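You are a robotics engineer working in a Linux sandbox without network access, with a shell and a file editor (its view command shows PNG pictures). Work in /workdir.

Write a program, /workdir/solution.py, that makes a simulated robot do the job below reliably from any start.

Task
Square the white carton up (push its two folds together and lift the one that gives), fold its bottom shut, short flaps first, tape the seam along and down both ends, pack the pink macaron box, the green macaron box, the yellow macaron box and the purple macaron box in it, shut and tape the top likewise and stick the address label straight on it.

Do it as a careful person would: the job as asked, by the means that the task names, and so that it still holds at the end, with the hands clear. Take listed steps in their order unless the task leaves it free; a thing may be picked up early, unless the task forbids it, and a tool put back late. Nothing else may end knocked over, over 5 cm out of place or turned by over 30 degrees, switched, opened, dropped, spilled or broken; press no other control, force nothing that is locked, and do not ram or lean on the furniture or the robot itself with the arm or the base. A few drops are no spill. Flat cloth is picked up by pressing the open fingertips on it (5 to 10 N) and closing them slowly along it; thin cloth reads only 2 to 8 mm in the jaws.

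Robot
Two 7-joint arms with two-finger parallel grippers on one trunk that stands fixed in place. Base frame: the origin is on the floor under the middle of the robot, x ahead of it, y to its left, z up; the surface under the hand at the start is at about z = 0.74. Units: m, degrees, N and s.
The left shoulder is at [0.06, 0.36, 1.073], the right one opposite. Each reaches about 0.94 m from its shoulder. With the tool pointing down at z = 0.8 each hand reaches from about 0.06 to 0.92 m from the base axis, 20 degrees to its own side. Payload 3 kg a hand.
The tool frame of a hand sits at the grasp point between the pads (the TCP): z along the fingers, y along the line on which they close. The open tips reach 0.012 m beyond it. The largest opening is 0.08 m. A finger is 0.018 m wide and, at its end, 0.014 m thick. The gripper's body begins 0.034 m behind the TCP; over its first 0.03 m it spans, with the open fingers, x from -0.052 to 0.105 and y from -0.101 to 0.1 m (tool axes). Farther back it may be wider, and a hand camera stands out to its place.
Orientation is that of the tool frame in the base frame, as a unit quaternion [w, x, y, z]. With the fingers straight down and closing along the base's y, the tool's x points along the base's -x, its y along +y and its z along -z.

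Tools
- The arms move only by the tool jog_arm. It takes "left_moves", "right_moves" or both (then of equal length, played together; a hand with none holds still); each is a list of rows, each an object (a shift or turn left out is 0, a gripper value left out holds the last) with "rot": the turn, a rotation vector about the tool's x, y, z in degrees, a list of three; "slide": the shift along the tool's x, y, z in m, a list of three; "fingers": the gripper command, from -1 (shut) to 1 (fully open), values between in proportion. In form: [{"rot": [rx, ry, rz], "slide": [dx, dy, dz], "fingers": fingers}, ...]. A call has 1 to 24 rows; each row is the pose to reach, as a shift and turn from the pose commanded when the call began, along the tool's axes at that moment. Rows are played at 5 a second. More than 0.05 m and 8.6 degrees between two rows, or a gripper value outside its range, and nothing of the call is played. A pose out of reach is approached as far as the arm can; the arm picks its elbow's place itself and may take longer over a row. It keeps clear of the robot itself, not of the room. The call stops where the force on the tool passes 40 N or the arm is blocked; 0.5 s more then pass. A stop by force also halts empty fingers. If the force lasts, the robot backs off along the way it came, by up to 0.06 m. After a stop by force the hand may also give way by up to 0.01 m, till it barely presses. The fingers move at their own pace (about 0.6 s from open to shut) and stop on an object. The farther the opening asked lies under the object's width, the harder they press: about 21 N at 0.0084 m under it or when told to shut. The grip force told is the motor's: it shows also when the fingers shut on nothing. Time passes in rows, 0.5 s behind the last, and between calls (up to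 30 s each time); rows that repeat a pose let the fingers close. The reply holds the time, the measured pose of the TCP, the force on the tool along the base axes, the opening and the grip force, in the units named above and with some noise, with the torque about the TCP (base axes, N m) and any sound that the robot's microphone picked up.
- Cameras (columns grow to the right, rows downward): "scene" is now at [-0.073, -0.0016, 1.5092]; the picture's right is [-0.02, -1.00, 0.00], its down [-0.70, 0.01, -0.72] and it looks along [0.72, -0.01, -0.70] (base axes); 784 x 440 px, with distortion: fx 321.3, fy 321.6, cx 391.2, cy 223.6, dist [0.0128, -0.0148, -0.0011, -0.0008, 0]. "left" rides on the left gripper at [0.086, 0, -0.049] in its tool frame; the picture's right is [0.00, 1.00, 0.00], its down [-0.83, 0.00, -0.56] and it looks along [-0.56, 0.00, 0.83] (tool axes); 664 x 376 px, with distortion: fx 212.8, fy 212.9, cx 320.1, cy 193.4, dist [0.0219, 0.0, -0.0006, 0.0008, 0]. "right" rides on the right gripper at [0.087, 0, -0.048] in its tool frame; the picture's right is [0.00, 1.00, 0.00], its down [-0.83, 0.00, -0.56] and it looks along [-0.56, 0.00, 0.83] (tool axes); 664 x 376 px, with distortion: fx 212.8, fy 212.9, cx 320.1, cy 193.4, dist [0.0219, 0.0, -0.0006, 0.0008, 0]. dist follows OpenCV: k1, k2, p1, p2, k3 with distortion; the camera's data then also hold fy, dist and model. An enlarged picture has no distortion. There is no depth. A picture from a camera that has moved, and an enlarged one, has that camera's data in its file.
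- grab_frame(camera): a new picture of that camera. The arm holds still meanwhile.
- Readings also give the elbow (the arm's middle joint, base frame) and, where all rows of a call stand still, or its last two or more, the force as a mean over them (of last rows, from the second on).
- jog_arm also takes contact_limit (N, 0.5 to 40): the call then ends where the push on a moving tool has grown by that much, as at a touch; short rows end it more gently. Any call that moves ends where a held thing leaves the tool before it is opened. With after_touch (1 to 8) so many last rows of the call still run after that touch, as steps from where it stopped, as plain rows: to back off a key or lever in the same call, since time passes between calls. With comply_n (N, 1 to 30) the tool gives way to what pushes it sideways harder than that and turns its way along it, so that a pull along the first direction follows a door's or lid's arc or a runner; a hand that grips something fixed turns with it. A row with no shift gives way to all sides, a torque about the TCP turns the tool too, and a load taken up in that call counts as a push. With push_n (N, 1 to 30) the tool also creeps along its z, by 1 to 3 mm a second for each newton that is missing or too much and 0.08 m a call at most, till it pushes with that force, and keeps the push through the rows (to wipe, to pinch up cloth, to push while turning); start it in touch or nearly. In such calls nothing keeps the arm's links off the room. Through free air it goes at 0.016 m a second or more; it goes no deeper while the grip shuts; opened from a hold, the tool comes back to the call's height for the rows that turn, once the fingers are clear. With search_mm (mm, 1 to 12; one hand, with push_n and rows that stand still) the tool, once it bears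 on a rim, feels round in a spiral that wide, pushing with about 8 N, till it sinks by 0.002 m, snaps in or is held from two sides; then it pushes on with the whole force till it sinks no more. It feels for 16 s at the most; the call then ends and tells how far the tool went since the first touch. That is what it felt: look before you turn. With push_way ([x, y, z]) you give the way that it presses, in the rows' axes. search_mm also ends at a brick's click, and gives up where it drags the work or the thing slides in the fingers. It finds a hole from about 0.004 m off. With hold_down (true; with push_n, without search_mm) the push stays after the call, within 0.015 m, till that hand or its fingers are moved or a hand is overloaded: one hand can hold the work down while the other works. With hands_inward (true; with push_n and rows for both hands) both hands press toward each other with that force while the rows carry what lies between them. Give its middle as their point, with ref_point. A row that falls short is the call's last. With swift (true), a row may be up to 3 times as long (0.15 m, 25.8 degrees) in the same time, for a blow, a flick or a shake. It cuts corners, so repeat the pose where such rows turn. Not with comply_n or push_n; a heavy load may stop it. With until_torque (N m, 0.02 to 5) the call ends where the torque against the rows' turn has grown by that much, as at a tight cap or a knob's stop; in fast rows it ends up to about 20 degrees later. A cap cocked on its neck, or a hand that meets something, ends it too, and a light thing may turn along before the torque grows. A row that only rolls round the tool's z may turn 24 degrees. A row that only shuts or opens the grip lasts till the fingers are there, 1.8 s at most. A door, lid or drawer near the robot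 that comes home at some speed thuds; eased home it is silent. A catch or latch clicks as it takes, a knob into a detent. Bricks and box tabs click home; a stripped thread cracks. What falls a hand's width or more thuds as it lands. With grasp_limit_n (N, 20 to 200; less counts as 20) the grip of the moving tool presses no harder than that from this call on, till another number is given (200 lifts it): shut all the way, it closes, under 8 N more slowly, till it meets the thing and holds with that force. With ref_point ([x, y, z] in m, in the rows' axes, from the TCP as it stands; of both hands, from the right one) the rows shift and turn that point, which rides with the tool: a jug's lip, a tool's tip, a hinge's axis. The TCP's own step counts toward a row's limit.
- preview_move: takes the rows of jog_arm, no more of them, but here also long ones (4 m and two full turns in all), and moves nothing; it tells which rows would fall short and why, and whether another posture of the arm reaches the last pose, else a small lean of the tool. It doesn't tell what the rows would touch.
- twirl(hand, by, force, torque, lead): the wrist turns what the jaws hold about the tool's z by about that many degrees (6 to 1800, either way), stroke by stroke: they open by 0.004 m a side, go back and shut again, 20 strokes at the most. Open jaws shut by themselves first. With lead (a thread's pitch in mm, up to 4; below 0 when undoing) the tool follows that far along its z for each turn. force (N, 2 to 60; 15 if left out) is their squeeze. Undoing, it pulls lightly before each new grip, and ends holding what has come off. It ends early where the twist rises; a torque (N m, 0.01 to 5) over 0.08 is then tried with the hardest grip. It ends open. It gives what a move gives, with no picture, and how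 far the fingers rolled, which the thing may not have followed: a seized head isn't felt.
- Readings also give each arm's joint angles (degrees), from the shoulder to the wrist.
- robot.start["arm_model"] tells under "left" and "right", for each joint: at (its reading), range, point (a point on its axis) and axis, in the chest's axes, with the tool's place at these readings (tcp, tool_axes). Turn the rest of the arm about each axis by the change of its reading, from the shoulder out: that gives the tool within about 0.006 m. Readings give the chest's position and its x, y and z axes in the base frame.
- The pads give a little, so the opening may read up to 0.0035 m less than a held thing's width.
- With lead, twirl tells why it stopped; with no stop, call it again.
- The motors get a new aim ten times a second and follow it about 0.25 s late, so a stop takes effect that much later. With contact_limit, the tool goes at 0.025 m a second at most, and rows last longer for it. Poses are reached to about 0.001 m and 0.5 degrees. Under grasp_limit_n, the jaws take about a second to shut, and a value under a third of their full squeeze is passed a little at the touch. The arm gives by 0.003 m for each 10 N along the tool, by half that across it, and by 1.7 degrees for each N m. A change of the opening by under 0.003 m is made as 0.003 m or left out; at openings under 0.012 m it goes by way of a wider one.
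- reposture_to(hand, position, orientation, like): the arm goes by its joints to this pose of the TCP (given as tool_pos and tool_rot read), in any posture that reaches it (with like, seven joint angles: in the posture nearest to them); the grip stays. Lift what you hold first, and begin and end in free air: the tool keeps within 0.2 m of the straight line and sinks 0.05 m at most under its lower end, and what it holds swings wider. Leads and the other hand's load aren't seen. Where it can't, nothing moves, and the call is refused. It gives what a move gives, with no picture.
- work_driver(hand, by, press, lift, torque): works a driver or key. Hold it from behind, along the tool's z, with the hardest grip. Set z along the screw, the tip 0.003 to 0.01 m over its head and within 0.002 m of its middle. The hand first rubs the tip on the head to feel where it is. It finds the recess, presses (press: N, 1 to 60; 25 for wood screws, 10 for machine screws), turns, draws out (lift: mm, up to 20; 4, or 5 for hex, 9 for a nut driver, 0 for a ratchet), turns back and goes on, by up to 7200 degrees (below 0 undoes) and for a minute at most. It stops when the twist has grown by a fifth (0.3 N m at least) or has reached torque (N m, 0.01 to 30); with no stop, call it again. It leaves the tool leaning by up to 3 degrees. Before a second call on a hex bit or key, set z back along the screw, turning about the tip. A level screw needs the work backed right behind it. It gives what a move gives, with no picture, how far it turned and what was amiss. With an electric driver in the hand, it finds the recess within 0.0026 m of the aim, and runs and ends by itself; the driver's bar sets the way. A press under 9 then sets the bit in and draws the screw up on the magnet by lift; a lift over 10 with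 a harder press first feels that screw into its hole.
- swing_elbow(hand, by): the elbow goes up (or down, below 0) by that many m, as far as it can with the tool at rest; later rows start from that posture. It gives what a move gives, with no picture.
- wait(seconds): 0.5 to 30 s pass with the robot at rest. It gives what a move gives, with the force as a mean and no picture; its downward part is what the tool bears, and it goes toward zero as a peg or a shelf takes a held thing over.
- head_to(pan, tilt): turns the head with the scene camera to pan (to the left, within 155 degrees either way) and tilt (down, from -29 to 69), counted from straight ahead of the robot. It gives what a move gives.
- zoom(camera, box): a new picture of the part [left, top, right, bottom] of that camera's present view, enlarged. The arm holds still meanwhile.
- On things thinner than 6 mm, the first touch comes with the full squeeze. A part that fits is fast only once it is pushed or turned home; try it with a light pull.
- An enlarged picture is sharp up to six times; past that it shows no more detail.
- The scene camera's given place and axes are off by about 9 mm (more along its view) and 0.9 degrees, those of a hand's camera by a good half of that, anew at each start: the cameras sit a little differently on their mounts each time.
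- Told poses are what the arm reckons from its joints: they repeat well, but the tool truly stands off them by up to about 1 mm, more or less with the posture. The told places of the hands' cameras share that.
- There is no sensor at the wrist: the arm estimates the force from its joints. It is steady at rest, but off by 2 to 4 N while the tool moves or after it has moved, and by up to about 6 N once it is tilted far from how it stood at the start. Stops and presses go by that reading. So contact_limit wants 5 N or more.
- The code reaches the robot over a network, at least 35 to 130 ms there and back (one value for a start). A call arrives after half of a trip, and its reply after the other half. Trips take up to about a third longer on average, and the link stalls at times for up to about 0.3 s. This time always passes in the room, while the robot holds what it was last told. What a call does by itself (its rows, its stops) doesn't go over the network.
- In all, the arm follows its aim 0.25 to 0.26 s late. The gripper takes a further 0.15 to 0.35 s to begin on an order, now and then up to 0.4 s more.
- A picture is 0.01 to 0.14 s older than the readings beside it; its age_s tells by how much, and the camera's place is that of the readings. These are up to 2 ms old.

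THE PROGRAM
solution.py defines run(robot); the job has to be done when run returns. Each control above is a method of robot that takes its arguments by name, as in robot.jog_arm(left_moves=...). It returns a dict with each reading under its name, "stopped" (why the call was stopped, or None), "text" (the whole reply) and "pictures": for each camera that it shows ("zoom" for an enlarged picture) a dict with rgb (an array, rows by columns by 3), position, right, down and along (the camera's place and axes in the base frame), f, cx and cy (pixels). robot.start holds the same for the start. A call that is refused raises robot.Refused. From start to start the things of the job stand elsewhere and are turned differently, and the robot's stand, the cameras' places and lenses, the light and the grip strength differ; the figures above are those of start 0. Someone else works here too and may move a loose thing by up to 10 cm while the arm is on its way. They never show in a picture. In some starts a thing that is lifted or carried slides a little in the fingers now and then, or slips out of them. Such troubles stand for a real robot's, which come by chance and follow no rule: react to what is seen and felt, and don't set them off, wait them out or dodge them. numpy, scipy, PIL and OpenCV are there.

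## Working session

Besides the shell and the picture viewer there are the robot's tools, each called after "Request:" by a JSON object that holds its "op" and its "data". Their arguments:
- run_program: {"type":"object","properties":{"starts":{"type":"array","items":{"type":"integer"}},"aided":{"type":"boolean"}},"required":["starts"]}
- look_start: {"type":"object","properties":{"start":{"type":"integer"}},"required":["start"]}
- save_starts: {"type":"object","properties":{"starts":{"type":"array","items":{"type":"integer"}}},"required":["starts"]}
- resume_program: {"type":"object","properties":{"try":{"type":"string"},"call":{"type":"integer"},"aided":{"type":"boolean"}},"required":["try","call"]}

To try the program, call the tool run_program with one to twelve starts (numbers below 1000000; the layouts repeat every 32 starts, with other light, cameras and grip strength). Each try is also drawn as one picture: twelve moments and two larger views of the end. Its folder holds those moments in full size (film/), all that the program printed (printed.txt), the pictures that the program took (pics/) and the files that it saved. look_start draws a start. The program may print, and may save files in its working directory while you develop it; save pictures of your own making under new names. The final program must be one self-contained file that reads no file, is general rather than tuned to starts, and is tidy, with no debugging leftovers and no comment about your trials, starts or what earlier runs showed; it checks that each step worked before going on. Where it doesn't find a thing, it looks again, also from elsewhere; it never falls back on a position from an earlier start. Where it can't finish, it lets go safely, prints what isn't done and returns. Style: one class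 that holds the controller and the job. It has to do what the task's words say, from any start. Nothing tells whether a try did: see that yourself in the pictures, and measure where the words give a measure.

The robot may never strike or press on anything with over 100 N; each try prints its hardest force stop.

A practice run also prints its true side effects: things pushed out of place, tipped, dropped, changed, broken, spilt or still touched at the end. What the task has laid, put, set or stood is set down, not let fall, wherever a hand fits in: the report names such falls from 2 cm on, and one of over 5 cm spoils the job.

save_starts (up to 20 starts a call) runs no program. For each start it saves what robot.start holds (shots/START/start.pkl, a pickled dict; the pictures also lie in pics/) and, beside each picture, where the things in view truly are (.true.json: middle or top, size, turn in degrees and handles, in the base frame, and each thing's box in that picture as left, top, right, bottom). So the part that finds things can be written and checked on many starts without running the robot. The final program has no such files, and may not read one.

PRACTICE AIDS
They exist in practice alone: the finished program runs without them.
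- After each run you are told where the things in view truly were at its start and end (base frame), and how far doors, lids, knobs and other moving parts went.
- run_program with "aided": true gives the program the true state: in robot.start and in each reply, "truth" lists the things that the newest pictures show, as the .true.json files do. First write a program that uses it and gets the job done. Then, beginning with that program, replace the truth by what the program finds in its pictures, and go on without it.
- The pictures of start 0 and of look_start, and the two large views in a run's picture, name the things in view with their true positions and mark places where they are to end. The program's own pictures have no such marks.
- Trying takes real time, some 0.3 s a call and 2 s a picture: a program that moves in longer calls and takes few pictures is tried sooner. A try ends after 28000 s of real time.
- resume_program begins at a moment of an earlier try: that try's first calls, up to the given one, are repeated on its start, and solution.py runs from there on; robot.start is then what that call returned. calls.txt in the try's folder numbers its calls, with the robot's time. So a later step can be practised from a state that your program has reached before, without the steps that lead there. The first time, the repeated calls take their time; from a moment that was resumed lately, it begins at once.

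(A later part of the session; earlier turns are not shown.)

```bash
cd /workdir/dev; cat dbg.py mk.py; cat t22.py; cat ik.py; cat dry.py | head -150
```

```text
# ======================================================================= development only
import inspect, os, pickle, time, traceback
np.set_printoptions(precision=4, suppress=True, linewidth=200)
T0 = time.time()
EDGES = [.476, .424, .38, .48, .476, .472, .428, .428, .424, .38, .432, .432, .38, .48, .384, .432]
BACKS = [.976, .896, .804, .944, .892, .98, .9, .916, .92, .844, .82, .896, .852, .944, .84, .876]
NAMES = dict({b: b + ' macaron box' for b in BOXES}, gun='red tape gun', label='address label')
def log(*a):
    with open('log.txt', 'a') as f: f.write(' '.join(str(x) for x in a) + '\n')
def start_no(): return int(re.search(r'_start(\d+)', os.getcwd()).group(1))
def block(c, half, z0, z1):
    return np.array([c + vec(i * half[0], j * half[1], z) for i in (-1, 1) for j in (-1, 1) for z in (z0, z1)])
class Logged(Packer):
    def __init__(s, robot):
        s.n = 0; s.truth = {}; s.fresh = {}; s.np = 0; s.stage = ''
        s.note(robot.start)
        if RESUME:
            robot.start.setdefault('pictures', {})
            s.set_up_cameras = lambda: None
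        super().__init__(robot)
        if RESUME:
            s.__dict__.update(pickle.loads(RESUME[start_no()]))
            log('resumed at', s.stage, s.n)
    def note(s, rep):
        if rep.get('truth'): s.fresh = {t['name']: t for t in rep['truth']}; s.truth.update(s.fresh)
    def where(s):
        st = [f'{f.function}:{f.lineno}' for f in inspect.stack(0)[2:9] if f.function not in ('move', 'move_one', 'move_both', 'call', 'set_fingers', 'run', 'go', 'picture', '<listcomp>', 'views_of')]
        return '<'.join(st[:2])
    def call(s, control, **k):
        s.n += 1
        rep = super().call(control, **k); s.note(rep)
        if control not in ('zoom', 'grab_frame'):
            open('full.txt', 'a').write('#%d %s\n%s\n' % (s.n, s.where(), rep['text']))
            hands = [h for h in HANDS if h + '_moves' in k or k.get('hand') == h] or HANDS
            out = ['#%d t%.0f %s %s' % (s.n, s.readings['time'], s.where(), '' if control == 'jog_arm' else control)]
            for h in HANDS:
                F = s.force(h)
                if h in hands: out.append('%s%s F%s o%.0f' % (h[0].upper(), np.round(s.measured(h)[0] * 1000).astype(int), np.round(F).astype(int), s.opening(h) * 1000))
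                elif np.linalg.norm(F) > 6: out.append('%s F%s' % (h[0], np.round(F).astype(int)))
            if s.held and s.held['colour'] == 'red': out.append('T%s' % np.round(s.readings['right_torque'], 1)); out.append(s.gun_truth())
            out += re.findall(r'heard:.*', rep['text'])
            if rep['stopped']: out.append('STOP ' + rep['stopped'][:110]); open('stops.txt', 'a').write('#%d %s\n' % (s.n, rep['text']))
            for b in BOXES:
                t = s.fresh.get(NAMES[b])
                for h in HANDS:
                    if t and .03 < s.opening(h) < .06 and np.linalg.norm(t['centre'] - s.measured(h)[0]) < .06: out.append('%s%s t%.0f' % (b, np.round(s.measured(h)[1].T @ (t['centre'] - s.measured(h)[0]) * 1000).astype(int), t['tilt']))
            log(re.sub(r'\[ +', '[', re.sub(' +', ' ', ' '.join(out))), '|', s.ct())
        return rep
    def gun_truth(s):
        t = s.fresh.get('red tape gun')
        if not t: return ''
        p, M = s.measured(RIGHT)
        return 'g%.0f gun%s t%s' % (s.readings['right_gripper_force'], np.round((M.T @ (vec(*t['centre']) - p) - s.held['pose'][0]) * 1000).astype(int), t.get('tilt'))
    def ct(s):
        out = []
        for n, t in s.fresh.items():
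            if n == 'white carton inside': out.append('in%s y%.0f' % (np.round(vec(*t.get('top', t.get('centre'))) * 1000).astype(int), t['yaw']))
            elif n.startswith('white carton ') and abs(t['now']) > 2.5: out.append(''.join(w[0] for w in n.split()[2:]) + '%.0f' % t['now'])
        return ' '.join(sorted(out))
    def picture(s, camera, points=None):
        v = super().picture(camera, points); s.np += 1
        os.makedirs('views', exist_ok=True)
        d = dict(v, tones=None, corrections=dict(s.corrections), held=s.held, rgb=cv2.imencode('.png', v['rgb'])[1], truth=dict(s.truth), fresh=dict(s.fresh), where=s.where(), stage=s.stage, n=s.n, tag=getattr(s, 'tag', ''),
                 hands={h: (*s.measured(h), s.opening(h)) for h in HANDS}, guess=(s.centre, s.yaw, s.rim), mounts=s.mounts, things=dict(s.things))
        pickle.dump(d, open('views/%03d_%s.pkl' % (s.n, camera), 'wb'))
        return v
    KEEP = 'n truth things table_edge table_back centre yaw rim held corrections mounts stage unpacked'.split()
    def save(s, name):
        s.stage = name
        pickle.dump({k: getattr(s, k) for k in s.KEEP if hasattr(s, k)}, open('state_%s.pkl' % name, 'wb'))
        log('=== stage', name, 'after call', s.n, 't=%.0f wall=%.0f' % (s.readings['time'], time.time() - T0))
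    def steps(s):
        def wrapped(i, f):
            def go():
                s.save(str(i))
                try: f()
                except Exception: log(traceback.format_exc()[-700:]); raise
                if i == LAST: s.save(str(i + 1))
            return go
        first = int(s.stage) if s.stage else 0
        return [(n, wrapped(i, f)) for i, (n, f) in enumerate(super().steps())][first:LAST + 1]
    def true_thing(s, name):
        T = s.truth
        if name == 'flat':
            i = T['white carton inside']; a = heading(i['yaw'])
            if 'white carton' in s.fresh: c = vec(*T['white carton']['centre']) + a * .08
            else: c = vec(*i['top']) + np.cross(Z, a) * .05 + a * .08
            return c * [1, 1, 0], wrap(i['yaw'] + 90, 180)
        t = T[NAMES[name]]
        return vec(*t['centre']) * [1, 1, 0], wrap(t['yaw'] + 90, 180) if name == 'label' else t['yaw']
    def true_carton(s):
        T = s.fresh; i = T['white carton inside']; a = heading(i['yaw']); p = vec(*i['top']) * [1, 1, 0]
        th = [T[k]['now'] if 'back' not in k else 180 - T[k]['now'] for k in ('white carton left wall', 'white carton right wall', 'white carton back wall') if k in T]
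        th = th[0] if th else 90
        m = np.cross(Z, a) * (1 if s.rim == RIM_BOTTOM_UP else -1)
        if 'white carton' in T: m = np.cross(Z, a) * np.sign(np.cross(Z, a) @ (p - T['white carton']['centre']))
        return p + .08 * (a * cos(th) + m * (sin(th) - 1)), wrap(i['yaw'] - 20, 180) + 20, th
    def err(s, name):
        try:
            if name != 'flat' and NAMES[name] not in s.fresh: return 'no truth'
            c, y = s.true_thing(name); e = s.things[name]
            return 'err %s %.0f' % (np.round((e[0] - c)[:2] * 1000).astype(int), wrap(e[1] - y, 180))
        except KeyError: return 'no truth'
    def locate(s, *a, **k):
        r = super().locate(*a, **k); s.shares = getattr(s, 'shares', [])[-3:] + [r]; return r
    def sight(s, name, cameras, least):
        s.tag = 'sight ' + name; old = s.things[name]; ok = super().sight(name, cameras, least)
        log('  sight', name, cameras, ok, '%.2f' % s.shares[-1][1], 'moved', np.round((s.things[name][0] - old[0])[:2] * 1000).astype(int), s.err(name)); return ok
    def scan_table(s, names):
        s.tag = 'scan'; N = list(names); super().scan_table(names); s.fresh = dict(s.truth)
        log('  scan', ' | '.join('%s %s %.0f %s' % (n, np.round(s.things[n][0][:2], 3), s.things[n][1], s.err(n)) for n in N), 'edge', s.table_edge, s.table_back)
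    def calibrate(s):
        s.tag = 'calib'; ok = super().calibrate()
        log('  calib', ok, (np.array(list(s.corrections.values())) * ([1000] * 3 + [1] * 3)).round(1).tolist()); return ok
    def find_carton(s, short, long, cameras=CAMERAS):
        s.tag = 'carton %d %d' % (short, long); old = s.centre, s.yaw; ok = super().find_carton(short, long, cameras)
        st, sh = max(s.shares[-2:], key=lambda f: f[1])
        try: c, yaw, th = s.true_carton(); e = 'err %s %.1f' % (np.round((st[:2] - c[:2]) * 1000).astype(int), wrap(st[2] - yaw, 180))
        except KeyError: e = ''
        log('  carton', ok, '%.2f' % sh, np.round(st[3:]).astype(int), 'moved', np.round((s.centre - old[0])[:2] * 1000).astype(int), round(s.yaw - old[1]), e)
        return ok
    def seen_in_fingers(s):
        s.tag = 'held ' + s.held['colour']; st, sh = super().seen_in_fingers()
        log('  held', np.round(st[[2, 4]] * [1000, 1], 1), '%.2f' % sh); return st, sh
    def colour_share(s, views, colour, points):
        r = super().colour_share(views, colour, points); log('  share', colour, '%.3f' % r); return r
    def views_of(s, centre, reach, *a):
        if reach == (0.1, 0.1): s.tag = 'label in hand'
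        return super().views_of(centre, reach, *a)
    def find_stripe(s, views, place):
        r = super().find_stripe(views, place); st, sh = s.shares[-1]; t = s.fresh.get('address label')
        log('  stripe', r, '%.2f' % sh, np.round((st[:2] - place[:2]) * 1000), t and (t['centre'], wrap(t['yaw'] + 90 - s.yaw, 180), t['tilt'])); return r
def run(robot):
    CLASS(robot).run()
#!/usr/bin/env python3
"""mk.py final | mk.py CLASS [last=N] [from=TRY:STAGE] [see=file] [extra=file]"""
import sys,glob,re,py_compile
a=dict(x.split('=') for x in sys.argv[2:]); D='/workdir/dev/'
src=''.join(open(D+f).read() for f in ('head.py','geo.py','ctl.py','see.py','find.py','job.py'))
if sys.argv[1]!='final':
    res={}
    if 'from' in a:
        t,st=a['from'].split(':')
        for f in sorted(glob.glob(f'/workdir/runs/{t}_start*/state_{st}.pkl')):
            import pickle; res[int(re.search(r'_start(\d+)',f).group(1))]=open(f,'rb').read(); print(f,'call',pickle.load(open(f,'rb'))['n'])
    src+=open(D+'dbg.py').read()+(open(D+a['extra']).read() if 'extra' in a else '')+f'\nRESUME={res!r}\nLAST={a.get("last",7)}\nCLASS={sys.argv[1]}\n'
open('/workdir/solution.py','w').write(src); py_compile.compile('/workdir/solution.py',doraise=True)
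exec(open('/workdir/dev/ik.py').read())
import re,sys
lo,hi=np.array(AM[R]['range']).T
def load(run):
    full=re.split(r'^#(\d+) ',open(f'/workdir/runs/{run}/full.txt').read(),flags=re.M)
    return [(int(n),re.sub(r'roll_tape:\d+<|:\d+|<<module>','',t.split('\n')[0])[:14],np.array(eval(re.search(r'right_joint angles: (\[.*?\])',t).group(1))),float(re.search(r'time: (\S+)',t).group(1))) for n,t in zip(full[1::2],full[2::2])]
def go(q,p,M,n=20,W=np.ones(7)):
    p0,M0=fk(R,q); rv=Rot.from_matrix(M0.T@M).as_rotvec(); q=q.copy()
    for k in list(range(1,n+1))+[n]:
        P,Mc,pts,axs=fk(R,q,True); e=np.r_[p0+(p-p0)*k/n-P,Rot.from_matrix(M0@Rot.from_rotvec(rv*k/n).as_matrix()@Mc.T).as_rotvec()]
        J=np.vstack([np.cross(axs,P-pts).T,axs.T])*W; q+=np.degrees(W*(np.linalg.pinv(J)@e))
    return q
if __name__=='__main__':
  for run,a,b in (('033_start13',118,179),('033_start10',142,163),('029_start13',160,162)):
    D=[d for d in load(run) if a<=d[0]<=b]
    for d0,d1 in zip(D,D[1:]):
        if np.abs(d1[2]-d0[2]).max()<4: continue
        q=go(d0[2],*fk(R,d1[2])); print(d1[0],d1[1],'dt%.0f'%(d1[3]-d0[3]),np.round(d1[2]).astype(int),'real-minnorm',np.round(d1[2]-q).astype(int))
exec(open('/workdir/dev/ld.py').read())
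AM=pickle.load(open('/workdir/shots/0/start.pkl','rb'))['arm_model']
CH=A(0,0,1.073)
def fk(h,q,full=False):
    m=AM[h]; Rm=np.eye(3); t=np.zeros(3); pts=[]; axs=[]
    for i in range(7):
        p=np.array(m['point'][i]); a=unit(m['axis'][i])
        pts.append(Rm@p+t+CH); axs.append(Rm@a)
        r=rot(a,q[i]-m['at'][i]); t=t+Rm@(p-r@p); Rm=Rm@r
    P=Rm@np.array(m['tcp'])+t+CH; M=Rm@np.array(m['tool_axes']).T
    return (P,M,np.array(pts),np.array(axs)) if full else (P,M)
def ik(h,p,M,q,it=60,pull=None):
    lo,hi=np.array(AM[h]['range']).T; q=np.array(q,float)
    for k in range(it):
        P,Mc,pts,axs=fk(h,q,True)
        e=np.r_[p-P,.3*Rot.from_matrix(M@Mc.T).as_rotvec()]
        J=np.vstack([np.cross(axs,P-pts).T,.3*axs.T])
        Ji=J.T@np.linalg.inv(J@J.T+1e-4*np.eye(6))
        g=np.radians(np.maximum(0,lo+20-q)-np.maximum(0,q-hi+20))*.3
        dq=Ji@e+(np.eye(7)-Ji@J)@g*(k<it-8)
        dq*=min(1,.2/max(1e-9,abs(dq).max()))
        q=np.clip(q+np.degrees(dq),lo,hi)
    P,Mc,pts,axs=fk(h,q,True)
    return q,np.linalg.norm(p-P),np.degrees(Rot.from_matrix(M@Mc.T).magnitude()),pts
HOME={L:[-5,-20,0,140,0,55,-5],R:[5,-20,0,140,0,55,5]}
def track(h,poses,q=None,n=8,tag=''):
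    q=HOME[h] if q is None else q; p0,M0=fk(h,q)
    for p,M in poses:
        rv=Rot.from_matrix(M0.T@M).as_rotvec(); worst=0
        for k in range(1,n+1):
            q,e,ea,pts=ik(h,p0+(p-p0)*k/n,M0@Rot.from_rotvec(rv*k/n).as_matrix(),q,it=25); worst=max(worst,e+ea/200)
        print(tag,h[0],'q',np.round(q),'err %.3f %.1f worst %.3f'%(e,ea,worst),'elb',np.round(pts[3],2),'wr',np.round(pts[5],2)); p0,M0=p,M
    return q
"""offline dry run: python3 dry.py file.py  -> reach errors and arm-arm clearance for each call"""
import sys
exec(open('/workdir/dev/ik.py').read())
def spheres(h,q,g):
    P,M,pts,axs=fk(h,q,True)
    S=[(0,s*(g/2+.008),.003,.011) for s in (1,-1)]+[(0,s*(g/2+.014),-.02,.013) for s in (1,-1)]
    S+=[(0,y,z,.027) for y in (-.078,-.04,0,.04,.078) for z in (-.055,-.085)]
    S+=[(-.036,0,-.055,.021),(-.036,0,-.072,.021),(.091,0,-.063,.024),(.05,0,-.08,.012)]
    S+=[(0,0,z,.046) for z in (-.135,-.17,-.21,-.235)]+[(0,s*.07,-.13,.025) for s in (1,-1)]
    S=np.array(S); out=[np.c_[P+S[:,:3]@M.T,S[:,3]]]
    W=pts[5]+axs[5]*((P-pts[5])@axs[5]); E=pts[3]+axs[3]*((W-pts[3])@axs[3])
    out.append([np.r_[W+axs[5]*d,.055] for d in (-.04,0,.04)])
    out.append([np.r_[W+(E-W)*t,.065] for t in (.2,.4,.6,.8,1)])
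    return np.vstack(out)
class Fake:
    class Refused(Exception): pass
    def __init__(s,q=None):
        s.q=q or {h:np.array(HOME[h],float) for h in (L,R)}; s.g={L:.08,R:.08}; s.t=0; s.n=0
        s.start=pickle.load(open('/workdir/shots/12/start.pkl','rb')); s.start.update(s.read())
        d=json.load(open('/workdir/shots/12/pics/000_scene.true.json')); s.start['truth']=[d[k] for k in d if isinstance(d[k],list)][0]
    def read(s):
        r={'time':s.t,'stopped':None,'text':'','pictures':{**s.start['pictures'],'zoom':s.start['pictures']['scene']}}
        for h in (L,R):
            P,M=fk(h,s.q[h]); x=Rot.from_matrix(M).as_quat()
            r.update({h+'_tool_pos':P,h+'_tool_rot':[x[3],*x[:3]],h+'_contact_force':[0,0,0],h+'_torque':[0,0,0],h+'_opening':s.g[h],h+'_gripper_force':0,h+'_joint angles':np.round(s.q[h],1)})
        return r
    def jog_arm(s,left_moves=None,right_moves=None,**k):
        mv={h:m for h,m in ((L,left_moves),(R,right_moves)) if m}; p0={h:fk(h,s.q[h]) for h in mv}
        worst={h:0 for h in mv}; clear=(9,); low={L:9,R:9}; lim={h:(99,0) for h in mv}; s.n+=1
        for i in range(len(next(iter(mv.values())))):
            for h in mv:
                row=mv[h][i]; p,M=p0[h]
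                s.q[h],e,ea,_=ik(h,p+M@row['slide'],M@Rot.from_rotvec(np.radians(row['rot'])).as_matrix(),s.q[h],it=14)
                worst[h]=max(worst[h],e+ea/200)
                lo,hi=np.array(AM[h]['range']).T; m=np.minimum(s.q[h]-lo,hi-s.q[h]); lim[h]=min(lim[h],(round(m.min()),int(m.argmin())+1))
                if 'fingers' in row: s.g[h]=(row['fingers']+1)*.04
            a,b=spheres(L,s.q[L],s.g[L]),spheres(R,s.q[R],s.g[R])
            D=np.linalg.norm(a[:,None,:3]-b[None,:,:3],axis=2)-a[:,None,3]-b[None,:,3]
            clear=min(clear,(round(float(D.min()),3),i,*[int(x) for x in np.unravel_index(D.argmin(),D.shape)]))
            for h,x in ((L,a),(R,b)): low[h]=min(low[h],round(float((x[4:,2]-x[4:,3]).min()),3))
            s.t+=.2
        s.t+=.6
        bad=clear[0]<.012 or max(worst.values())>.003 or min(lim.values())[0]<6
        if bad or '-v' in sys.argv: builtins.print('   %s call %d clear %s'%('!!' if bad else '  ',s.n,clear),' '.join('%s err %.3f lim %s low %.3f q%s'%(h[0],worst[h],lim[h],low[h],np.round(s.q[h]).astype(int)) for h in mv))
        return s.read()
    def reposture_to(s,hand,position,orientation,like=None):
        o=orientation; s.q[hand],e,ea,_=ik(hand,np.array(position),Rot.from_quat([*o[1:],o[0]]).as_matrix(),like or HOME[hand],it=100)
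        builtins.print('   repost',hand,round(e,3),round(ea,1),np.round(s.q[hand])); return s.read()
    def __getattr__(s,n): return lambda **k: s.read()
if __name__=='__main__':
    import tempfile
    src=''.join(open(f).read() for f in sys.argv[1:] if f.endswith('.py')); os.chdir(tempfile.mkdtemp('_start%s'%os.environ.get('S',12)))
    Bot.ct=lambda s,tag='':None; Bot.st=lambda s,tag='':builtins.print(tag,'#%d'%s.r.n); Bot.snap=lambda s,*a,**k:s.r.start['pictures']['scene']
    exec(src); f=Fake(); run(f); builtins.print('sim time',round(f.t))
```

```bash
cd /workdir/dev; cat dry2.py dryall.sh tl.sh el.py elmax.py; ls /workdir/runs | tail -20; ls /workdir/runs/033_start7
```

```text
"""offline kinematic dry run of the whole job: python3 dry2.py layout [-v]"""
import sys,tempfile
NO=int(sys.argv[1]); exec(open('/workdir/dev/dry.py').read().split("if __name__")[0])
import importlib.util
sp=importlib.util.spec_from_file_location('sol','/workdir/solution.py'); S=importlib.util.module_from_spec(sp); sp.loader.exec_module(S)
os.chdir(tempfile.mkdtemp('_start%d'%NO))
T={}
for c in ('scene','left','right'): T.update({x['name']:x for x in json.load(open(f'/workdir/shots/{NO}/pics/000_{c}.true.json'))['things']})
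T.setdefault('purple macaron box',{'centre':[.85,-.03,.76],'yaw':-86})
st=pickle.load(open(f'/workdir/shots/{NO}/start.pkl','rb'))
class F2(Fake):
    def read(s):
        r=Fake.read(s); r['text']='heard: rip snap'; r['chest position']=[0,0,1.073]
        for h in (L,R):
            if s.g[h]<.001: r[h+'_opening']=.022 if W[1] in '26' else .046
        return r
W=['','']
class Dry(S.Logged):
    def call(s,control,**k):
        s.n+=1; W[0]=s.where(); W[1]=s.stage; s.robot.n=s.n-1
        import io,contextlib; b=io.StringIO()
        with contextlib.redirect_stdout(b): rep=S.Packer.call(s,control,**k)
        if b.getvalue(): builtins.print(s.stage,W[0],b.getvalue().strip())
        return rep
    def picture(s,*a): pass
    def views_of(s,*a): return [None]
    def fit(s,m,c,g,*a): return g,1
    def locate(s,look,v,g,*a): return g,1
    def note_thing(s,*a): pass
    def sight(s,n,*a): return n!='label'
    def seen_in_fingers(s): return np.zeros(6),1
    def colour_share(s,*a): return 1
    def find_stripe(s,*a): return 0
    def measure_table(s): pass
    def note_mount(s,*a): pass
    def survey(s):
        s.table_edge=S.EDGES[NO]+.02; s.table_back=S.BACKS[NO]
        if not s.things: s.things={n:s.true_thing(n) for n in [*S.NAMES,'flat']}
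        s.park(); S.Packer.calibrate(s)
        for x, y, bearing in ((0.55, 0.38, 160), (0.68, 0.3, 100), (0.62, 0.45, 60)):
            s.move(**{hand: [s.lookout(hand, x, y * S.SIDE[hand], 0.38, bearing)] for hand in (L,R)}); s.park()
    def feel_for_carton(s,place,way,force):
        p=S.vec(*place); s.roll_tape(p); p[:2]+=.012*S.vec(*way); s.roll_tape(p); return p
    def has_moved(s,*a): return False
    def find_carton(s,*a): return True
    def find_thing(s,n): pass
    def packing_place(s):
        p=super().packing_place(); builtins.print('packing place',p,[float(round(s.room_to_grip(*s.things[n],p),3)) for n in s.unpacked],round(S.rectangle_gap(s.clutter(),p,8,(.117,.082)),3)); return p
    def bring_box_near(s,n,p): super().bring_box_near(n,p); builtins.print('relocated',n,s.things[n])
    def plan_slide(s):
        w=super().plan_slide(); cl=s.clutter()
        (lambda *a:0)('slide',s.things['flat'],'->',w[-1],'gap %.3f room %.3f'%(min(S.rectangle_gap(cl,*p,(.1373,.195)) for p in w),S.rectangle_gap(cl,*w[-1],(.045,.195)))); return w
f=F2({h:np.array(st[h+'_joint angles'],float) for h in (L,R)}); f.start['truth']=list(T.values())
Dry(f).run(); builtins.print('sim time',round(f.t))
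#!/bin/bash
cd /workdir/dev; echo $@ | tr ' ' '\n' | xargs -P2 -I{} sh -c 'python3 dry2.py {} > /tmp/dry{}.txt 2>&1'; for n in $@; do echo == $n; grep -v repost /tmp/dry$n.txt | grep -v "^The carton\|^sim time\|^packing"| uniq | cut -c1-200|head -6; done
#!/bin/bash
# tl.sh run stage from to : compact taping log
awk "/=== stage $2/{f=1} /=== stage $(($2+1))|Traceback/{f=0} f" /workdir/runs/$1/log.txt | sed -E 's/ \| .*in\[/ in[/; s/\] y[0-9-]+.*/]/; s/ \| .*//; s/roll_tape:[0-9]+<//; s/<tape_seam:[0-9]*//; s/<<module>:[0-9]+//; s/ o22//; s/ t[0-9]+ / /; s/:[0-9]+//g; s/heard://; s/ g[0-9]+ / /; s/ l F/ l/' | cut -c1-150 | sed -n "$3,$4p"
#!/usr/bin/env python3
"""el.py run from to [hand] : joints and elbow per call"""
import re,sys
run,a,b=sys.argv[1],int(sys.argv[2]),int(sys.argv[3]); h=sys.argv[4] if len(sys.argv)>4 else 'right'
full=re.split(r'^#(\d+) ',open(f'/workdir/runs/{run}/full.txt').read(),flags=re.M); prev=None
for n,t in zip(full[1::2],full[2::2]):
    if a<=int(n)<=b:
        g=lambda k: eval(re.search(h+k+r': (\[.*?\])',t).group(1))
        w=re.sub(r'roll_tape:\d+<|:\d+|<<module>','',t.split('\n')[0])
        if w==prev and 'feel' in w: continue
        prev=w; print(n,w[:22],'tcp',[round(x*1000) for x in g('_tool_pos')],'el',[round(x*1000) for x in g('_elbow')],'q',[round(x) for x in g('_joint angles')],'STOP' if 'stopped' in t else '')
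import re,glob,sys
for f in sorted(glob.glob('/workdir/runs/%s_start*/full.txt'%sys.argv[1])):
    full=re.split(r'^#(\d+) ',open(f).read(),flags=re.M); o={}
    for n,t in zip(full[1::2],full[2::2]):
        e=eval(re.search(r'right_elbow: (\[.*?\])',t).group(1)); w=re.sub(r'roll_tape:\d+<|:\d+|<<module>|<<lambda>','',t.split('\n')[0])[:24]
        if e[1]<float(sys.argv[2]) and e[1]<o.get(w,(0,))[0]: o[w]=(e[1],n)
    print(f.split('/')[-2][4:],'; '.join('%s#%s %d'%(w,n,y*1000) for w,(y,n) in o.items()))
027_start13
027_start4
028_start0
028_start13
028_start2
029_start0
029_start10
029_start13
029_start15
029_start2
029_start5
030_start5
031_start0
032_start0
033_start0
033_start10
033_start13
033_start15
033_start2
033_start7
calls.txt
film
film.png
full.txt
log.txt
pics
printed.txt
solution.py
state_0.pkl
state_1.pkl
state_2.pkl
state_3.pkl
state_4.pkl
stops.txt
views
```

```bash
cd /workdir/dev; ./tl.sh 033_start0 6 1 200 | cut -c1-140; cat /workdir/runs/033_start7/stops.txt | cut -c1-600; tail -15 /workdir/runs/033_start7/log.txt | cut -c1-220
```

```text
=== stage 6 after call 303 t=564 wall=1277
#304 hold_seam L[522 47 920] F[2 2 1] o50 in[588  20 748]
#305 hold_seam L[523 48 869] F[1 3 10] o49 in[588  20 748]
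  carton True 0.67 [  3  90  90  90 105] moved [0 1] 0 err [0 1] 0.5
#307 take_gun<bring_gun l[2 2 9] R[634 -251 883] F[0 0 0] o60 in[588  20 748]
  sight gun ['right'] True 0.96 moved [ 2 -1] err [-2 -1] 0
#309 take_gun<bring_gun l[2 2 10] R[637 -252 818] F[1 0 0] o60 in[588  20 748]
#310 take_gun<bring_gun l[2 3 10] R[637 -252 773] F[1 -1 1] o60 in[588  20 748]
#311 take_hold<take_gun l[1 2 10] R[637 -253 773] F[1 -1 0] in[588  20 748]
#312 bring_gun l[0 3 11] R[637 -252 809] F[1 1 -5] T[0.1 0.3 -0.1] gun[-2 1 0] t1 in[588  20 748]
#313 bring_gun l[1 2 6] R[637 -253 923] F[1 1 0] o0 T[0.1 0.1 -0.2] STOP stopped in row 8 (right hand): the held thing left the tool; the co
#314 park<bring_gun l[1 3 6] R[540 -280 1130] F[1 0 0] o80 in[588  20 748]
  sight gun ['scene'] True 0.93 moved [ 20 -34] no truth
#316 take_gun<bring_gun l[1 1 6] R[661 -294 884] F[1 -1 0] o60 in[588  20 748]
  sight gun ['right'] True 0.90 moved [-3  0] err [-2 -1] 1
#318 take_gun<bring_gun l[0 2 7] R[659 -294 819] F[1 -1 0] o60 in[588  20 748]
#319 take_gun<bring_gun l[0 2 7] R[658 -295 774] F[1 0 0] o60 in[588  20 748]
#320 take_hold<take_gun l[0 2 7] R[658 -295 773] F[2 0 -1] in[588  20 748]
#321 bring_gun l[0 2 7] R[658 -295 808] F[1 -2 -5] T[0.3 0.5 -0.3] gun[-2 2 2] t4 in[588  20 748]
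#322 bring_gun l[0 2 7] R[657 -294 998] F[0 0 -4] T[0.1 0.2 -0.2] gun[-2 2 3] t3 in[588  20 748]
#323 bring_gun l[1 1 6] R[695 -204 1084] F[0 3 -5] T[0.7 0.1 -0.3] gun[-3 1 2] t87 in[588  20 748]
#324 bring_gun l[1 1 7] R[782 -63 1076] F[-1 3 -5] T[0.7 -0.1 -0.5] gun[-2 2 2] t94 in[588  20 748]
  held [1.4 4.4] 0.84
#326 tape_seam l[0 2 7] R[881 -104 866] F[-1 3 -6] T[0.6 -0.2 -0.4] gun[-2 1 2] t92 in[588  20 748]
#327 feel_for_carton l[0 2 7] R[881 -104 866] F[-1 3 -5] T[0.4 -0.3 -0.6] gun[-2 1 2] t92 in[588  20 748]
#328 feel_for_carton l[0 2 7] R[879 -104 866] F[-1 4 -5] T[0.5 -0.2 -0.5] gun[-2 1 2] t92 in[588  20 748]
#329 feel_for_carton l[0 2 7] R[878 -103 865] F[-1 4 -5] T[0.6 -0.2 -0.5] gun[-2 1 2] t92 in[588  20 748]
#330 feel_for_carton l[0 2 7] R[877 -102 866] F[-1 4 -4] T[0.5 -0.3 -0.4] gun[-2 1 2] t92 in[588  20 748]
#331 feel_for_carton l[0 2 7] R[874 -102 866] F[-1 4 -4] T[0.5 -0.2 -0.6] gun[-2 1 3] t92 in[588  20 748]
#332 feel_for_carton l[0 2 7] R[873 -100 865] F[-1 3 -4] T[0.6 -0.2 -0.4] gun[-3 1 2] t92 in[588  20 748]
#333 feel_for_carton l[1 2 7] R[872 -100 866] F[-1 3 -4] T[0.5 -0.2 -0.5] gun[-2 1 2] t92 in[588  20 748]
#334 feel_for_carton l[0 2 7] R[872 -101 866] F[1 3 -4] T[0.5 -0.3 -0.6] gun[-2 1 3] t92 in[588  20 748]
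#335 feel_for_carton l[0 2 7] R[871 -100 866] F[4 1 -4] T[0.5 -0.4 -0.6] gun[-2 1 1] t92  rip in[588  20 748]
#336 feel_for_carton l[0 2 7] R[870 -101 866] F[6 1 -3] T[0.5 -0.5 -0.5] gun[-2 1 2] t92 in[588  20 748]
#337 tape_end l[0 2 7] R[869 -100 911] F[4 2 -6] T[0.4 -0.6 -0.4] gun[-2 2 2] t92  rip in[588  20 748]
#338 round_corner l[0 2 6] R[799 -70 1024] F[-1 3 -5] T[0.8 -0.1 -0.4] gun[-3 1 2] t94 in[588  20 748]
#339 round_corner l[0 2 7] R[745 -48 1051] F[-1 4 -5] T[0.8 -0. -0.4] gun[-3 1 2] t94 in[588  20 748]
  held [1.7 4.3] 0.88
#341 feel_for_carton l[0 1 6] R[734 -43 1053] F[0 4 -4] T[0.9 -0.1 -0.3] gun[-3 1 2] t93 in[588  20 748]
#342 feel_for_carton l[0 2 7] R[733 -43 1051] F[0 4 -4] T[0.8 0. -0.2] gun[-3 1 2] t93 in[588  20 748]
#343 feel_for_carton R[734 -43 1050] F[0 4 -2] T[0.8 0. -0.3] gun[-3 1 2] t94 in[588  20 748]
#344 feel_for_carton R[733 -42 1049] F[0 4 -1] T[0.9 0.1 -0.4] gun[-2 1 2] t94 in[588  20 748]
#345 feel_for_carton R[734 -42 1048] F[0 4 1] T[1. 0.1 -0.3] gun[-3 1 2] t94 in[588  20 748]
#346 feel_for_carton R[734 -43 1047] F[0 4 3] T[1. 0.2 -0.3] gun[-3 0 2] t94 in[588  20 748]
#347 feel_for_carton R[734 -43 1047] F[1 3 6] T[0.9 0.2 -0.3] gun[-3 1 2] t94 in[588  20 748]
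#348 tape_seam R[634 -1 1052] F[0 3 8] T[1.1 0.1 -0.2] gun[-3 1 3] t94 in[588  20 748]
#151 time: 294.5
left_tool_pos: [0.5915, 0.0847, 0.9484]
left_tool_rot: [0.19, 0.779, 0.525, -0.285]
left_contact_force: [0.3, 0.7, 1.5]
left_torque: [-0.17, -0.25, -0.09]
left_opening: 0.0695
left_gripper_force: 0.1
left_joint angles: [-8.4, 22.8, 28.4, 113.6, 36.6, 55.4, -117.5]
left_elbow: [0.253, 0.3491, 1.3359]
right_tool_pos: [0.6023, -0.2981, 0.773]
right_tool_rot: [-0.12, 0.048, 0.992, 0.006]
right_contact_force: [-2.0, 0.5, -2.4]
right_torque: [0.0, 0.03, 0.15]
right_opening: 0.022
right_gripper_force: 32.5
right_joint angles: [-18.7, 37.7, 24.4, 115.3, -18.0, 45.1, 22.9]
right_elbow: [0.3099, -0.409, 1.277]
right joints allow a turn about the tool's z of: [140.0, -260.0]
chest position: [0.0002, 0.0002, 1.0729]
chest axes: [[1.0, 0.0, 0.0], [0.0, 1.0, 0.0], [0.0, 0.0, 1.0]]
head pan, tilt: [0.0, 47.1]
stopped in row 1 (right hand): the force on the tool changed by as much as was asked; the commanded pose now lies on the row's line, as far along as the tool got
#240 time: 476.9
left_tool_pos: [0.5394, 0.2804, 1.1297]
left_tool_rot: [0.062, 0.704, 0.705, -0.062]
left_contact_force: [-0.3, 1.3, 0.0]
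left_torque: [-0.22, -0.05, -0.09]
left_opening: 0.0799
left_gripper_force: 0.0
left_joint angles: [6.9, -13.5, -0.9, 125.4, 10.7, 67.4, -88.0]
left_elbow: [0.067, 0.3602, 1.4]
right_tool_pos: [0.7322, -0.5494, 1.0056]
right_tool_rot: [-0.123, -0.12, 0.985, 0.01]
right_contact_force: [-1.9, 1.0, -0.2]
right_torque: [0.05, -0.08, -0.09]
right_opening: 0.0659
right_gripper_force: 0.2
right_joint angles: [-5.5, 41.9, -14.3, 65.4, 4.8, 87.2, -32.0]
right_elbow: [0.327, -0.4059, 1.2549]
right joints allow a turn about the tool's z of: [160.0, -190.0]
chest position: [0.0001, 0.0002, 1.0729]
chest axes: [[1.0, -0.0001, 0.0001], [0.0001, 1.0, 0.0], [-0.0001, 0.0, 1.0]]
head pan, tilt: [0.0, 47.1]
stops so far: 1, the hardest at 40 N
stopped in row 15 (right hand): the force on the tool passed its limit at 40 N (the readings are from after the stop); the commanded pose is now the measured one
#240 t477 take_box:1131<carry_box:1147 R[732 -549 1006] F[-2 1 0] o66 STOP stopped in row 15 (right hand): the force on the tool passed its limit at 40 N (the readings are from after th | btf-48 ftf-47 in[581 -76 748] y-
^^^^^^^^^^^^^^^^^^^^^^^^^^^^^^^^^^
                  self.hovering(hand, pose, 0.2), self.hovering(hand, pose, 0.1))
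                  ^^^^^^^^^^^^^^^^^^^^^^^^^^^^^^^^^^^^^^^^^^^^^^^^^^^^^^^^^^^^^^^
  File "solution.py", line 318, in move_one
    return self.move(**{hand: way}, **options)
           ~~~~~~~~~^^^^^^^^^^^^^^^^^^^^^^^^^^
  File "solution.py", line 313, in move
    self.require(may_stop, trouble)
    ~~~~~~~~~~~~^^^^^^^^^^^^^^^^^^^
  File "solution.py", line 268, in require
    raise RuntimeError(trouble)
RuntimeError: stopped in row 15 (right hand): the force on the tool passed its limit at 40 N (the readings are from after the stop); the commanded pose is now the measured one

#241 t480 park:343<let_go:1295 L[541 279 1129] F[0 0 -1] o80 R[540 -280 1130] F[0 -1 0] o80 | bbf90 btf-48 bw92 ftf-47 in[581 -76 748] y-25 ltf-55 lw88 rtf-56 rw88
```

```bash
cd /workdir/dev; ./tl.sh 033_start0 2 1 200 | cut -c1-140 | grep -v feel_for | sed -n 8,60p; tail -32 /workdir/runs/033_start0/log.txt | cut -c1-200 | tail -12; ls /workdir/runs/033_start0/views | tail -12; ls /workdir/runs/033_start0/film; cat vw.py
```

```text
#99 take_gun<bring_gun l[1 3 9] R[635 -253 773] F[1 -1 1] o60 in[590  18 926]
#100 take_hold<take_gun l[1 3 9] R[635 -253 773] F[0 -1 2] in[590  18 926]
#101 bring_gun l[1 3 9] R[634 -253 807] F[0 0 -6] T[0.1 0.3 -0.1] gun[-3 1 0] t0 in[590  18 926]
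#102 bring_gun l[1 3 9] R[635 -253 998] F[2 0 -6] T[0.1 0.6 -0.2] gun[-3 1 0] t0 in[590  18 926]
#103 bring_gun l[1 3 9] R[693 -196 1161] F[0 4 -6] T[0.9 -0. -0.2] gun[-3 1 -1] t86 in[590  18 926]
#104 bring_gun l[1 3 9] R[780 -62 1154] F[-1 4 -5] T[0.8 0. -0.3] gun[-3 1 -1] t90 in[590  17 926]
  held [0.8 1.4] 0.82
#106 tape_seam l[1 3 9] R[878 -102 944] F[-1 3 -5] T[0.7 -0.4 -0.4] gun[-3 1 0] t91 in[590  17 926]
#117 tape_end l[-1 4 10] R[866 -98 989] F[4 1 -4] o23 T[0.4 -0.6 -0.6] gun[-2 2 -1] t90  rip in[590  18 926]
#118 round_corner l[1 3 9] R[796 -68 1102] F[0 4 -4] T[1. -0.2 -0.6] gun[-4 0 0] t91 in[590  18 926]
#119 round_corner l[0 3 9] R[742 -46 1129] F[0 4 -4] T[0.9 -0. -0.4] gun[-3 1 0] t91 in[590  18 926]
  held [0.8 1.2] 0.84
#126 tape_seam l[2 2 7] R[631 -1 1132] F[1 2 6] T[0.8 0.1 -0.1] gun[-3 1 0] t91  rip, rip in[590  18 926]
#127 hold_beside_seam L[611 75 964] F[0 0 3] o70 r F[0 3 6] T[0.8 0.2 -0.2] gun[-3 1 -1] t91 in[590  18 926]
#128 hold_beside_seam L[611 75 949] F[-3 1 14] o70 r F[1 3 6] T[0.8 0.1 -0.2] gun[-3 1 -1] t91 in[590  18 926]
#129 tape_seam l[-3 1 14] R[458 69 1131] F[0 3 2] T[0.8 -0.2 -0.2] gun[-4 1 -1] t90  rip, rip, rip, rip in[590  19 926]
#130 round_corner l[-3 1 14] R[333 120 1059] F[0 4 -4] T[0.6 0.3 0.1] gun[-4 0 -1] t90 in[590  19 926]
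#131 round_corner l[-3 1 14] R[293 136 976] F[0 3 -4] T[0.8 0.4 0.1] gun[-3 1 0] t90 in[591  19 926]
#140 tape_end l[1 -1 13] R[299 134 929] F[-6 6 -3] T[0.6 0.4 0. ] gun[-3 1 -1] t90  rip in[592  18 926]
#141 cut_tape l[1 -1 13] R[345 115 1013] F[-2 4 -4] T[0.8 0.3 -0.5] gun[-4 0 -1] t91 in[594  18 926]
#142 cut_tape l[0 -1 14] R[363 108 1030] F[-1 3 -5] T[0.7 0.3 -0.3] gun[-4 0 0] t90 in[594  18 926]
#143 cut_tape l[0 0 14] R[372 104 1037] F[-1 4 -5] T[0.9 0.3 -0.3] gun[-4 0 -1] t90 in[594  18 926]
#144 cut_tape l[0 0 13] R[381 100 1042] F[-1 4 -4] T[0.7 0.2 -0.2] gun[-4 -1 -1] t90 in[594  18 926]
#145 cut_tape l[0 0 13] R[388 97 1047] F[-1 4 -4] T[0.8 0.4 -0.4] gun[-4 0 -1] t90 in[594  18 926]
#146 cut_tape l[0 0 13] R[396 94 1051] F[-1 4 -4] T[0.8 0.4 -0.3] gun[-4 -1 -1] t90 in[594  18 926]
#159 cut_tape l[0 0 14] R[354 111 1013] F[-2 4 -4] o23 T[1.1 0.6 -0. ] gun[-4 -2 0] t90 in[594  18 926]
#160 cut_tape l[-1 0 14] R[372 104 1030] F[-2 4 -5] o23 T[0.9 0.5 -0.3] gun[-4 -1 -1] t90 in[594  18 926]
#161 cut_tape l[-1 1 14] R[381 100 1037] F[-3 5 -4] o23 T[0.9 0.3 -0.3] gun[-4 -2 -1] t90  snap in[594  18 926]
#162 tape_seam l[0 0 13] R[402 91 1154] F[-1 4 -4] o23 T[0.9 0.2 -0.3] gun[-5 -1 -1] t90 in[593  18 926]
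#163 tape_seam l[-1 0 14] R[534 -71 1192] F[-1 3 -6] T[0.9 -0. -0.5] gun[-5 0 0] t91 in[593  19 926]
#164 put_down l[0 0 13] R[625 -236 1037] F[1 1 -5] T[-0. 0.4 -0. ] gun[-4 1 4] t14 in[593  18 926]
#165 put_down l[-1 0 14] R[634 -253 862] F[0 -2 -4] T[0.2 0.2 0.1] gun[-5 1 4] t6 in[593  18 926]
  held [-0.5  5.7] 0.75
#167 put_down l[-1 0 14] R[634 -252 787] F[0 0 -3] T[0.1 0.3 -0.1] gun[-4 1 1] t1 in[593  18 926]
#168 put_down R[635 -254 774] F[1 0 -2] T[0.1 0.1 -0.2] gun[-4 2 1] t0 STOP stopped in row 1 (right hand): the force on the tool changed by 
#169 release<put_down R[634 -253 774] F[2 0 -1] o50 T[0.2 0.1 -0.2] gun[-5 1 0] t0 in[593  18 926]
#170 release<put_down R[642 -254 822] F[2 0 -2] o50 in[593  18 926]
#171 tape_seam L[635 130 1008] F[0 -2 2] o70 in[593  18 926]
#172 park L[540 280 1130] F[0 2 2] o80 R[544 -280 1130] F[2 0 0] o80 in[593  18 926]
#173 park reposture_to L[540 280 1130] F[-1 1 0] o80 in[593  18 926]
  carton True 0.63 [-2 91 90 88 90] moved [3 0] 1 err [1 1] 0.0
  share tape 0.988
  share tape 0.990
    raise RuntimeError(trouble)
RuntimeError: no tape ran along the seam

#349 t649 let_go:1293<<module>:74 l F[-1 2 6] R[634 -2 1197] F[-1 4 -4] o22 T[0.7 0.2 -0.4] g21 gun[-3 0 2] t94 heard: snap | bbf90 btf88 bw92 fbf90 ftf87 in[588  20 748] y-23 lbf90 ltf90 lw88
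#350 t654 put_down:655<let_go:1294 R[637 -235 1035] F[1 1 -5] o22 T[0.1 0.6 -0. ] g21 gun[-3 1 2] t10 | bbf90 btf87 bw92 fbf90 ftf87 in[588  20 748] y-23 lbf90 ltf90 lw88
#351 t658 put_down:655<let_go:1294 l F[-1 2 6] R[638 -253 863] F[1 0 -5] o22 T[0.2 0.4 0. ] g21 gun[-2 2 3] t4 | bbf90 btf87 bw92 fbf90 ftf87 in[588  20 748] y-23 lbf90 ltf90 lw88
  held [0.6 4.4] 0.78
#353 t660 put_down:658<let_go:1294 l F[-1 2 7] R[638 -254 788] F[1 0 -4] o22 T[0.1 0.4 -0.1] g22 gun[-2 1 3] t4 | btf87 bw92 fbf90 ftf87 in[588  20 748] y-23 lbf90 ltf90 lw88 rtf90
#354 t662 put_down:659<let_go:1294 l F[-1 2 6] R[638 -254 774] F[0 -1 -3] o22 T[0.1 -0. -0. ] g21 gun[-3 1 1] t0 STOP stopped in row 1 (right hand): the force on the tool changed by as much as was ask
#355 t663 release:648<put_down:660 R[637 -253 774] F[0 0 -1] o50 T[-0. 0.1 -0.1] g0 gun[-3 1 0] t0 | btf85 bw92 fbf90 ftf85 in[588  20 748] y-23 lbf90 ltf90 lw88 rtf90
#356 t665 release:650<put_down:660 R[650 -254 822] F[2 0 0] o50 | btf85 bw92 fbf90 ftf85 in[588  20 748] y-23 lbf90 ltf90 lw88 rtf90
#357 t669 park:343<let_go:1295 L[540 280 1127] F[-1 1 1] o80 R[545 -281 1130] F[0 0 -2] o80 | btf53 bw92 ftf53 in[588  20 748] y-23 lbf90 ltf89 lw88 rtf89 rw88
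287_left.pkl
288_right.pkl
301_scene.pkl
302_left.pkl
303_right.pkl
306_right.pkl
308_right.pkl
315_scene.pkl
317_right.pkl
325_right.pkl
340_right.pkl
352_right.pkl
00_0s.png
01_24s.png
02_63s.png
03_90s.png
04_123s.png
05_154s.png
06_207s.png
07_265s.png
08_334s.png
09_421s.png
10_553s.png
11_669s.png
#!/usr/bin/env python3
"""vw.py cols width glob... -> pics/m.png montage of views"""
import sys,glob,pickle,cv2,numpy as np,os
def load(f):
    d=pickle.load(open(f,'rb')); d['rgb']=cv2.imdecode(d['rgb'],1); d['file']=f; return d
def montage(ims,cols,w,labels=None,out='/workdir/pics/m.png'):
    h=int(w*.62); M=np.zeros((h*((len(ims)+cols-1)//cols),w*cols,3),np.uint8)
    for k,im in enumerate(ims):
        s=min(w/im.shape[1],h/im.shape[0]); im=cv2.resize(im,None,fx=s,fy=s,interpolation=cv2.INTER_AREA)[:h,:w].copy()
        if labels: cv2.putText(im,labels[k],(3,12),0,.4,(255,255,0),1)
        M[k//cols*h:k//cols*h+im.shape[0],k%cols*w:k%cols*w+im.shape[1]]=im
    cv2.imwrite(out,M[...,::-1])
if __name__=='__main__':
    fs=[f for g in sys.argv[3:] for f in sorted(glob.glob('/workdir/runs/'+g.replace(':','/views/')+'*.pkl'))]
    V=[load(f) for f in fs]
    montage([v['rgb'] for v in V],int(sys.argv[1]),int(sys.argv[2]),[v['file'].split('/')[-3][4:]+' '+os.path.basename(v['file'])[:-4]+' '+v['tag'] for v in V])
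    print([(os.path.basename(v['file'])[:-4],v['rgb'].shape[:2]) for v in V][:12])
```

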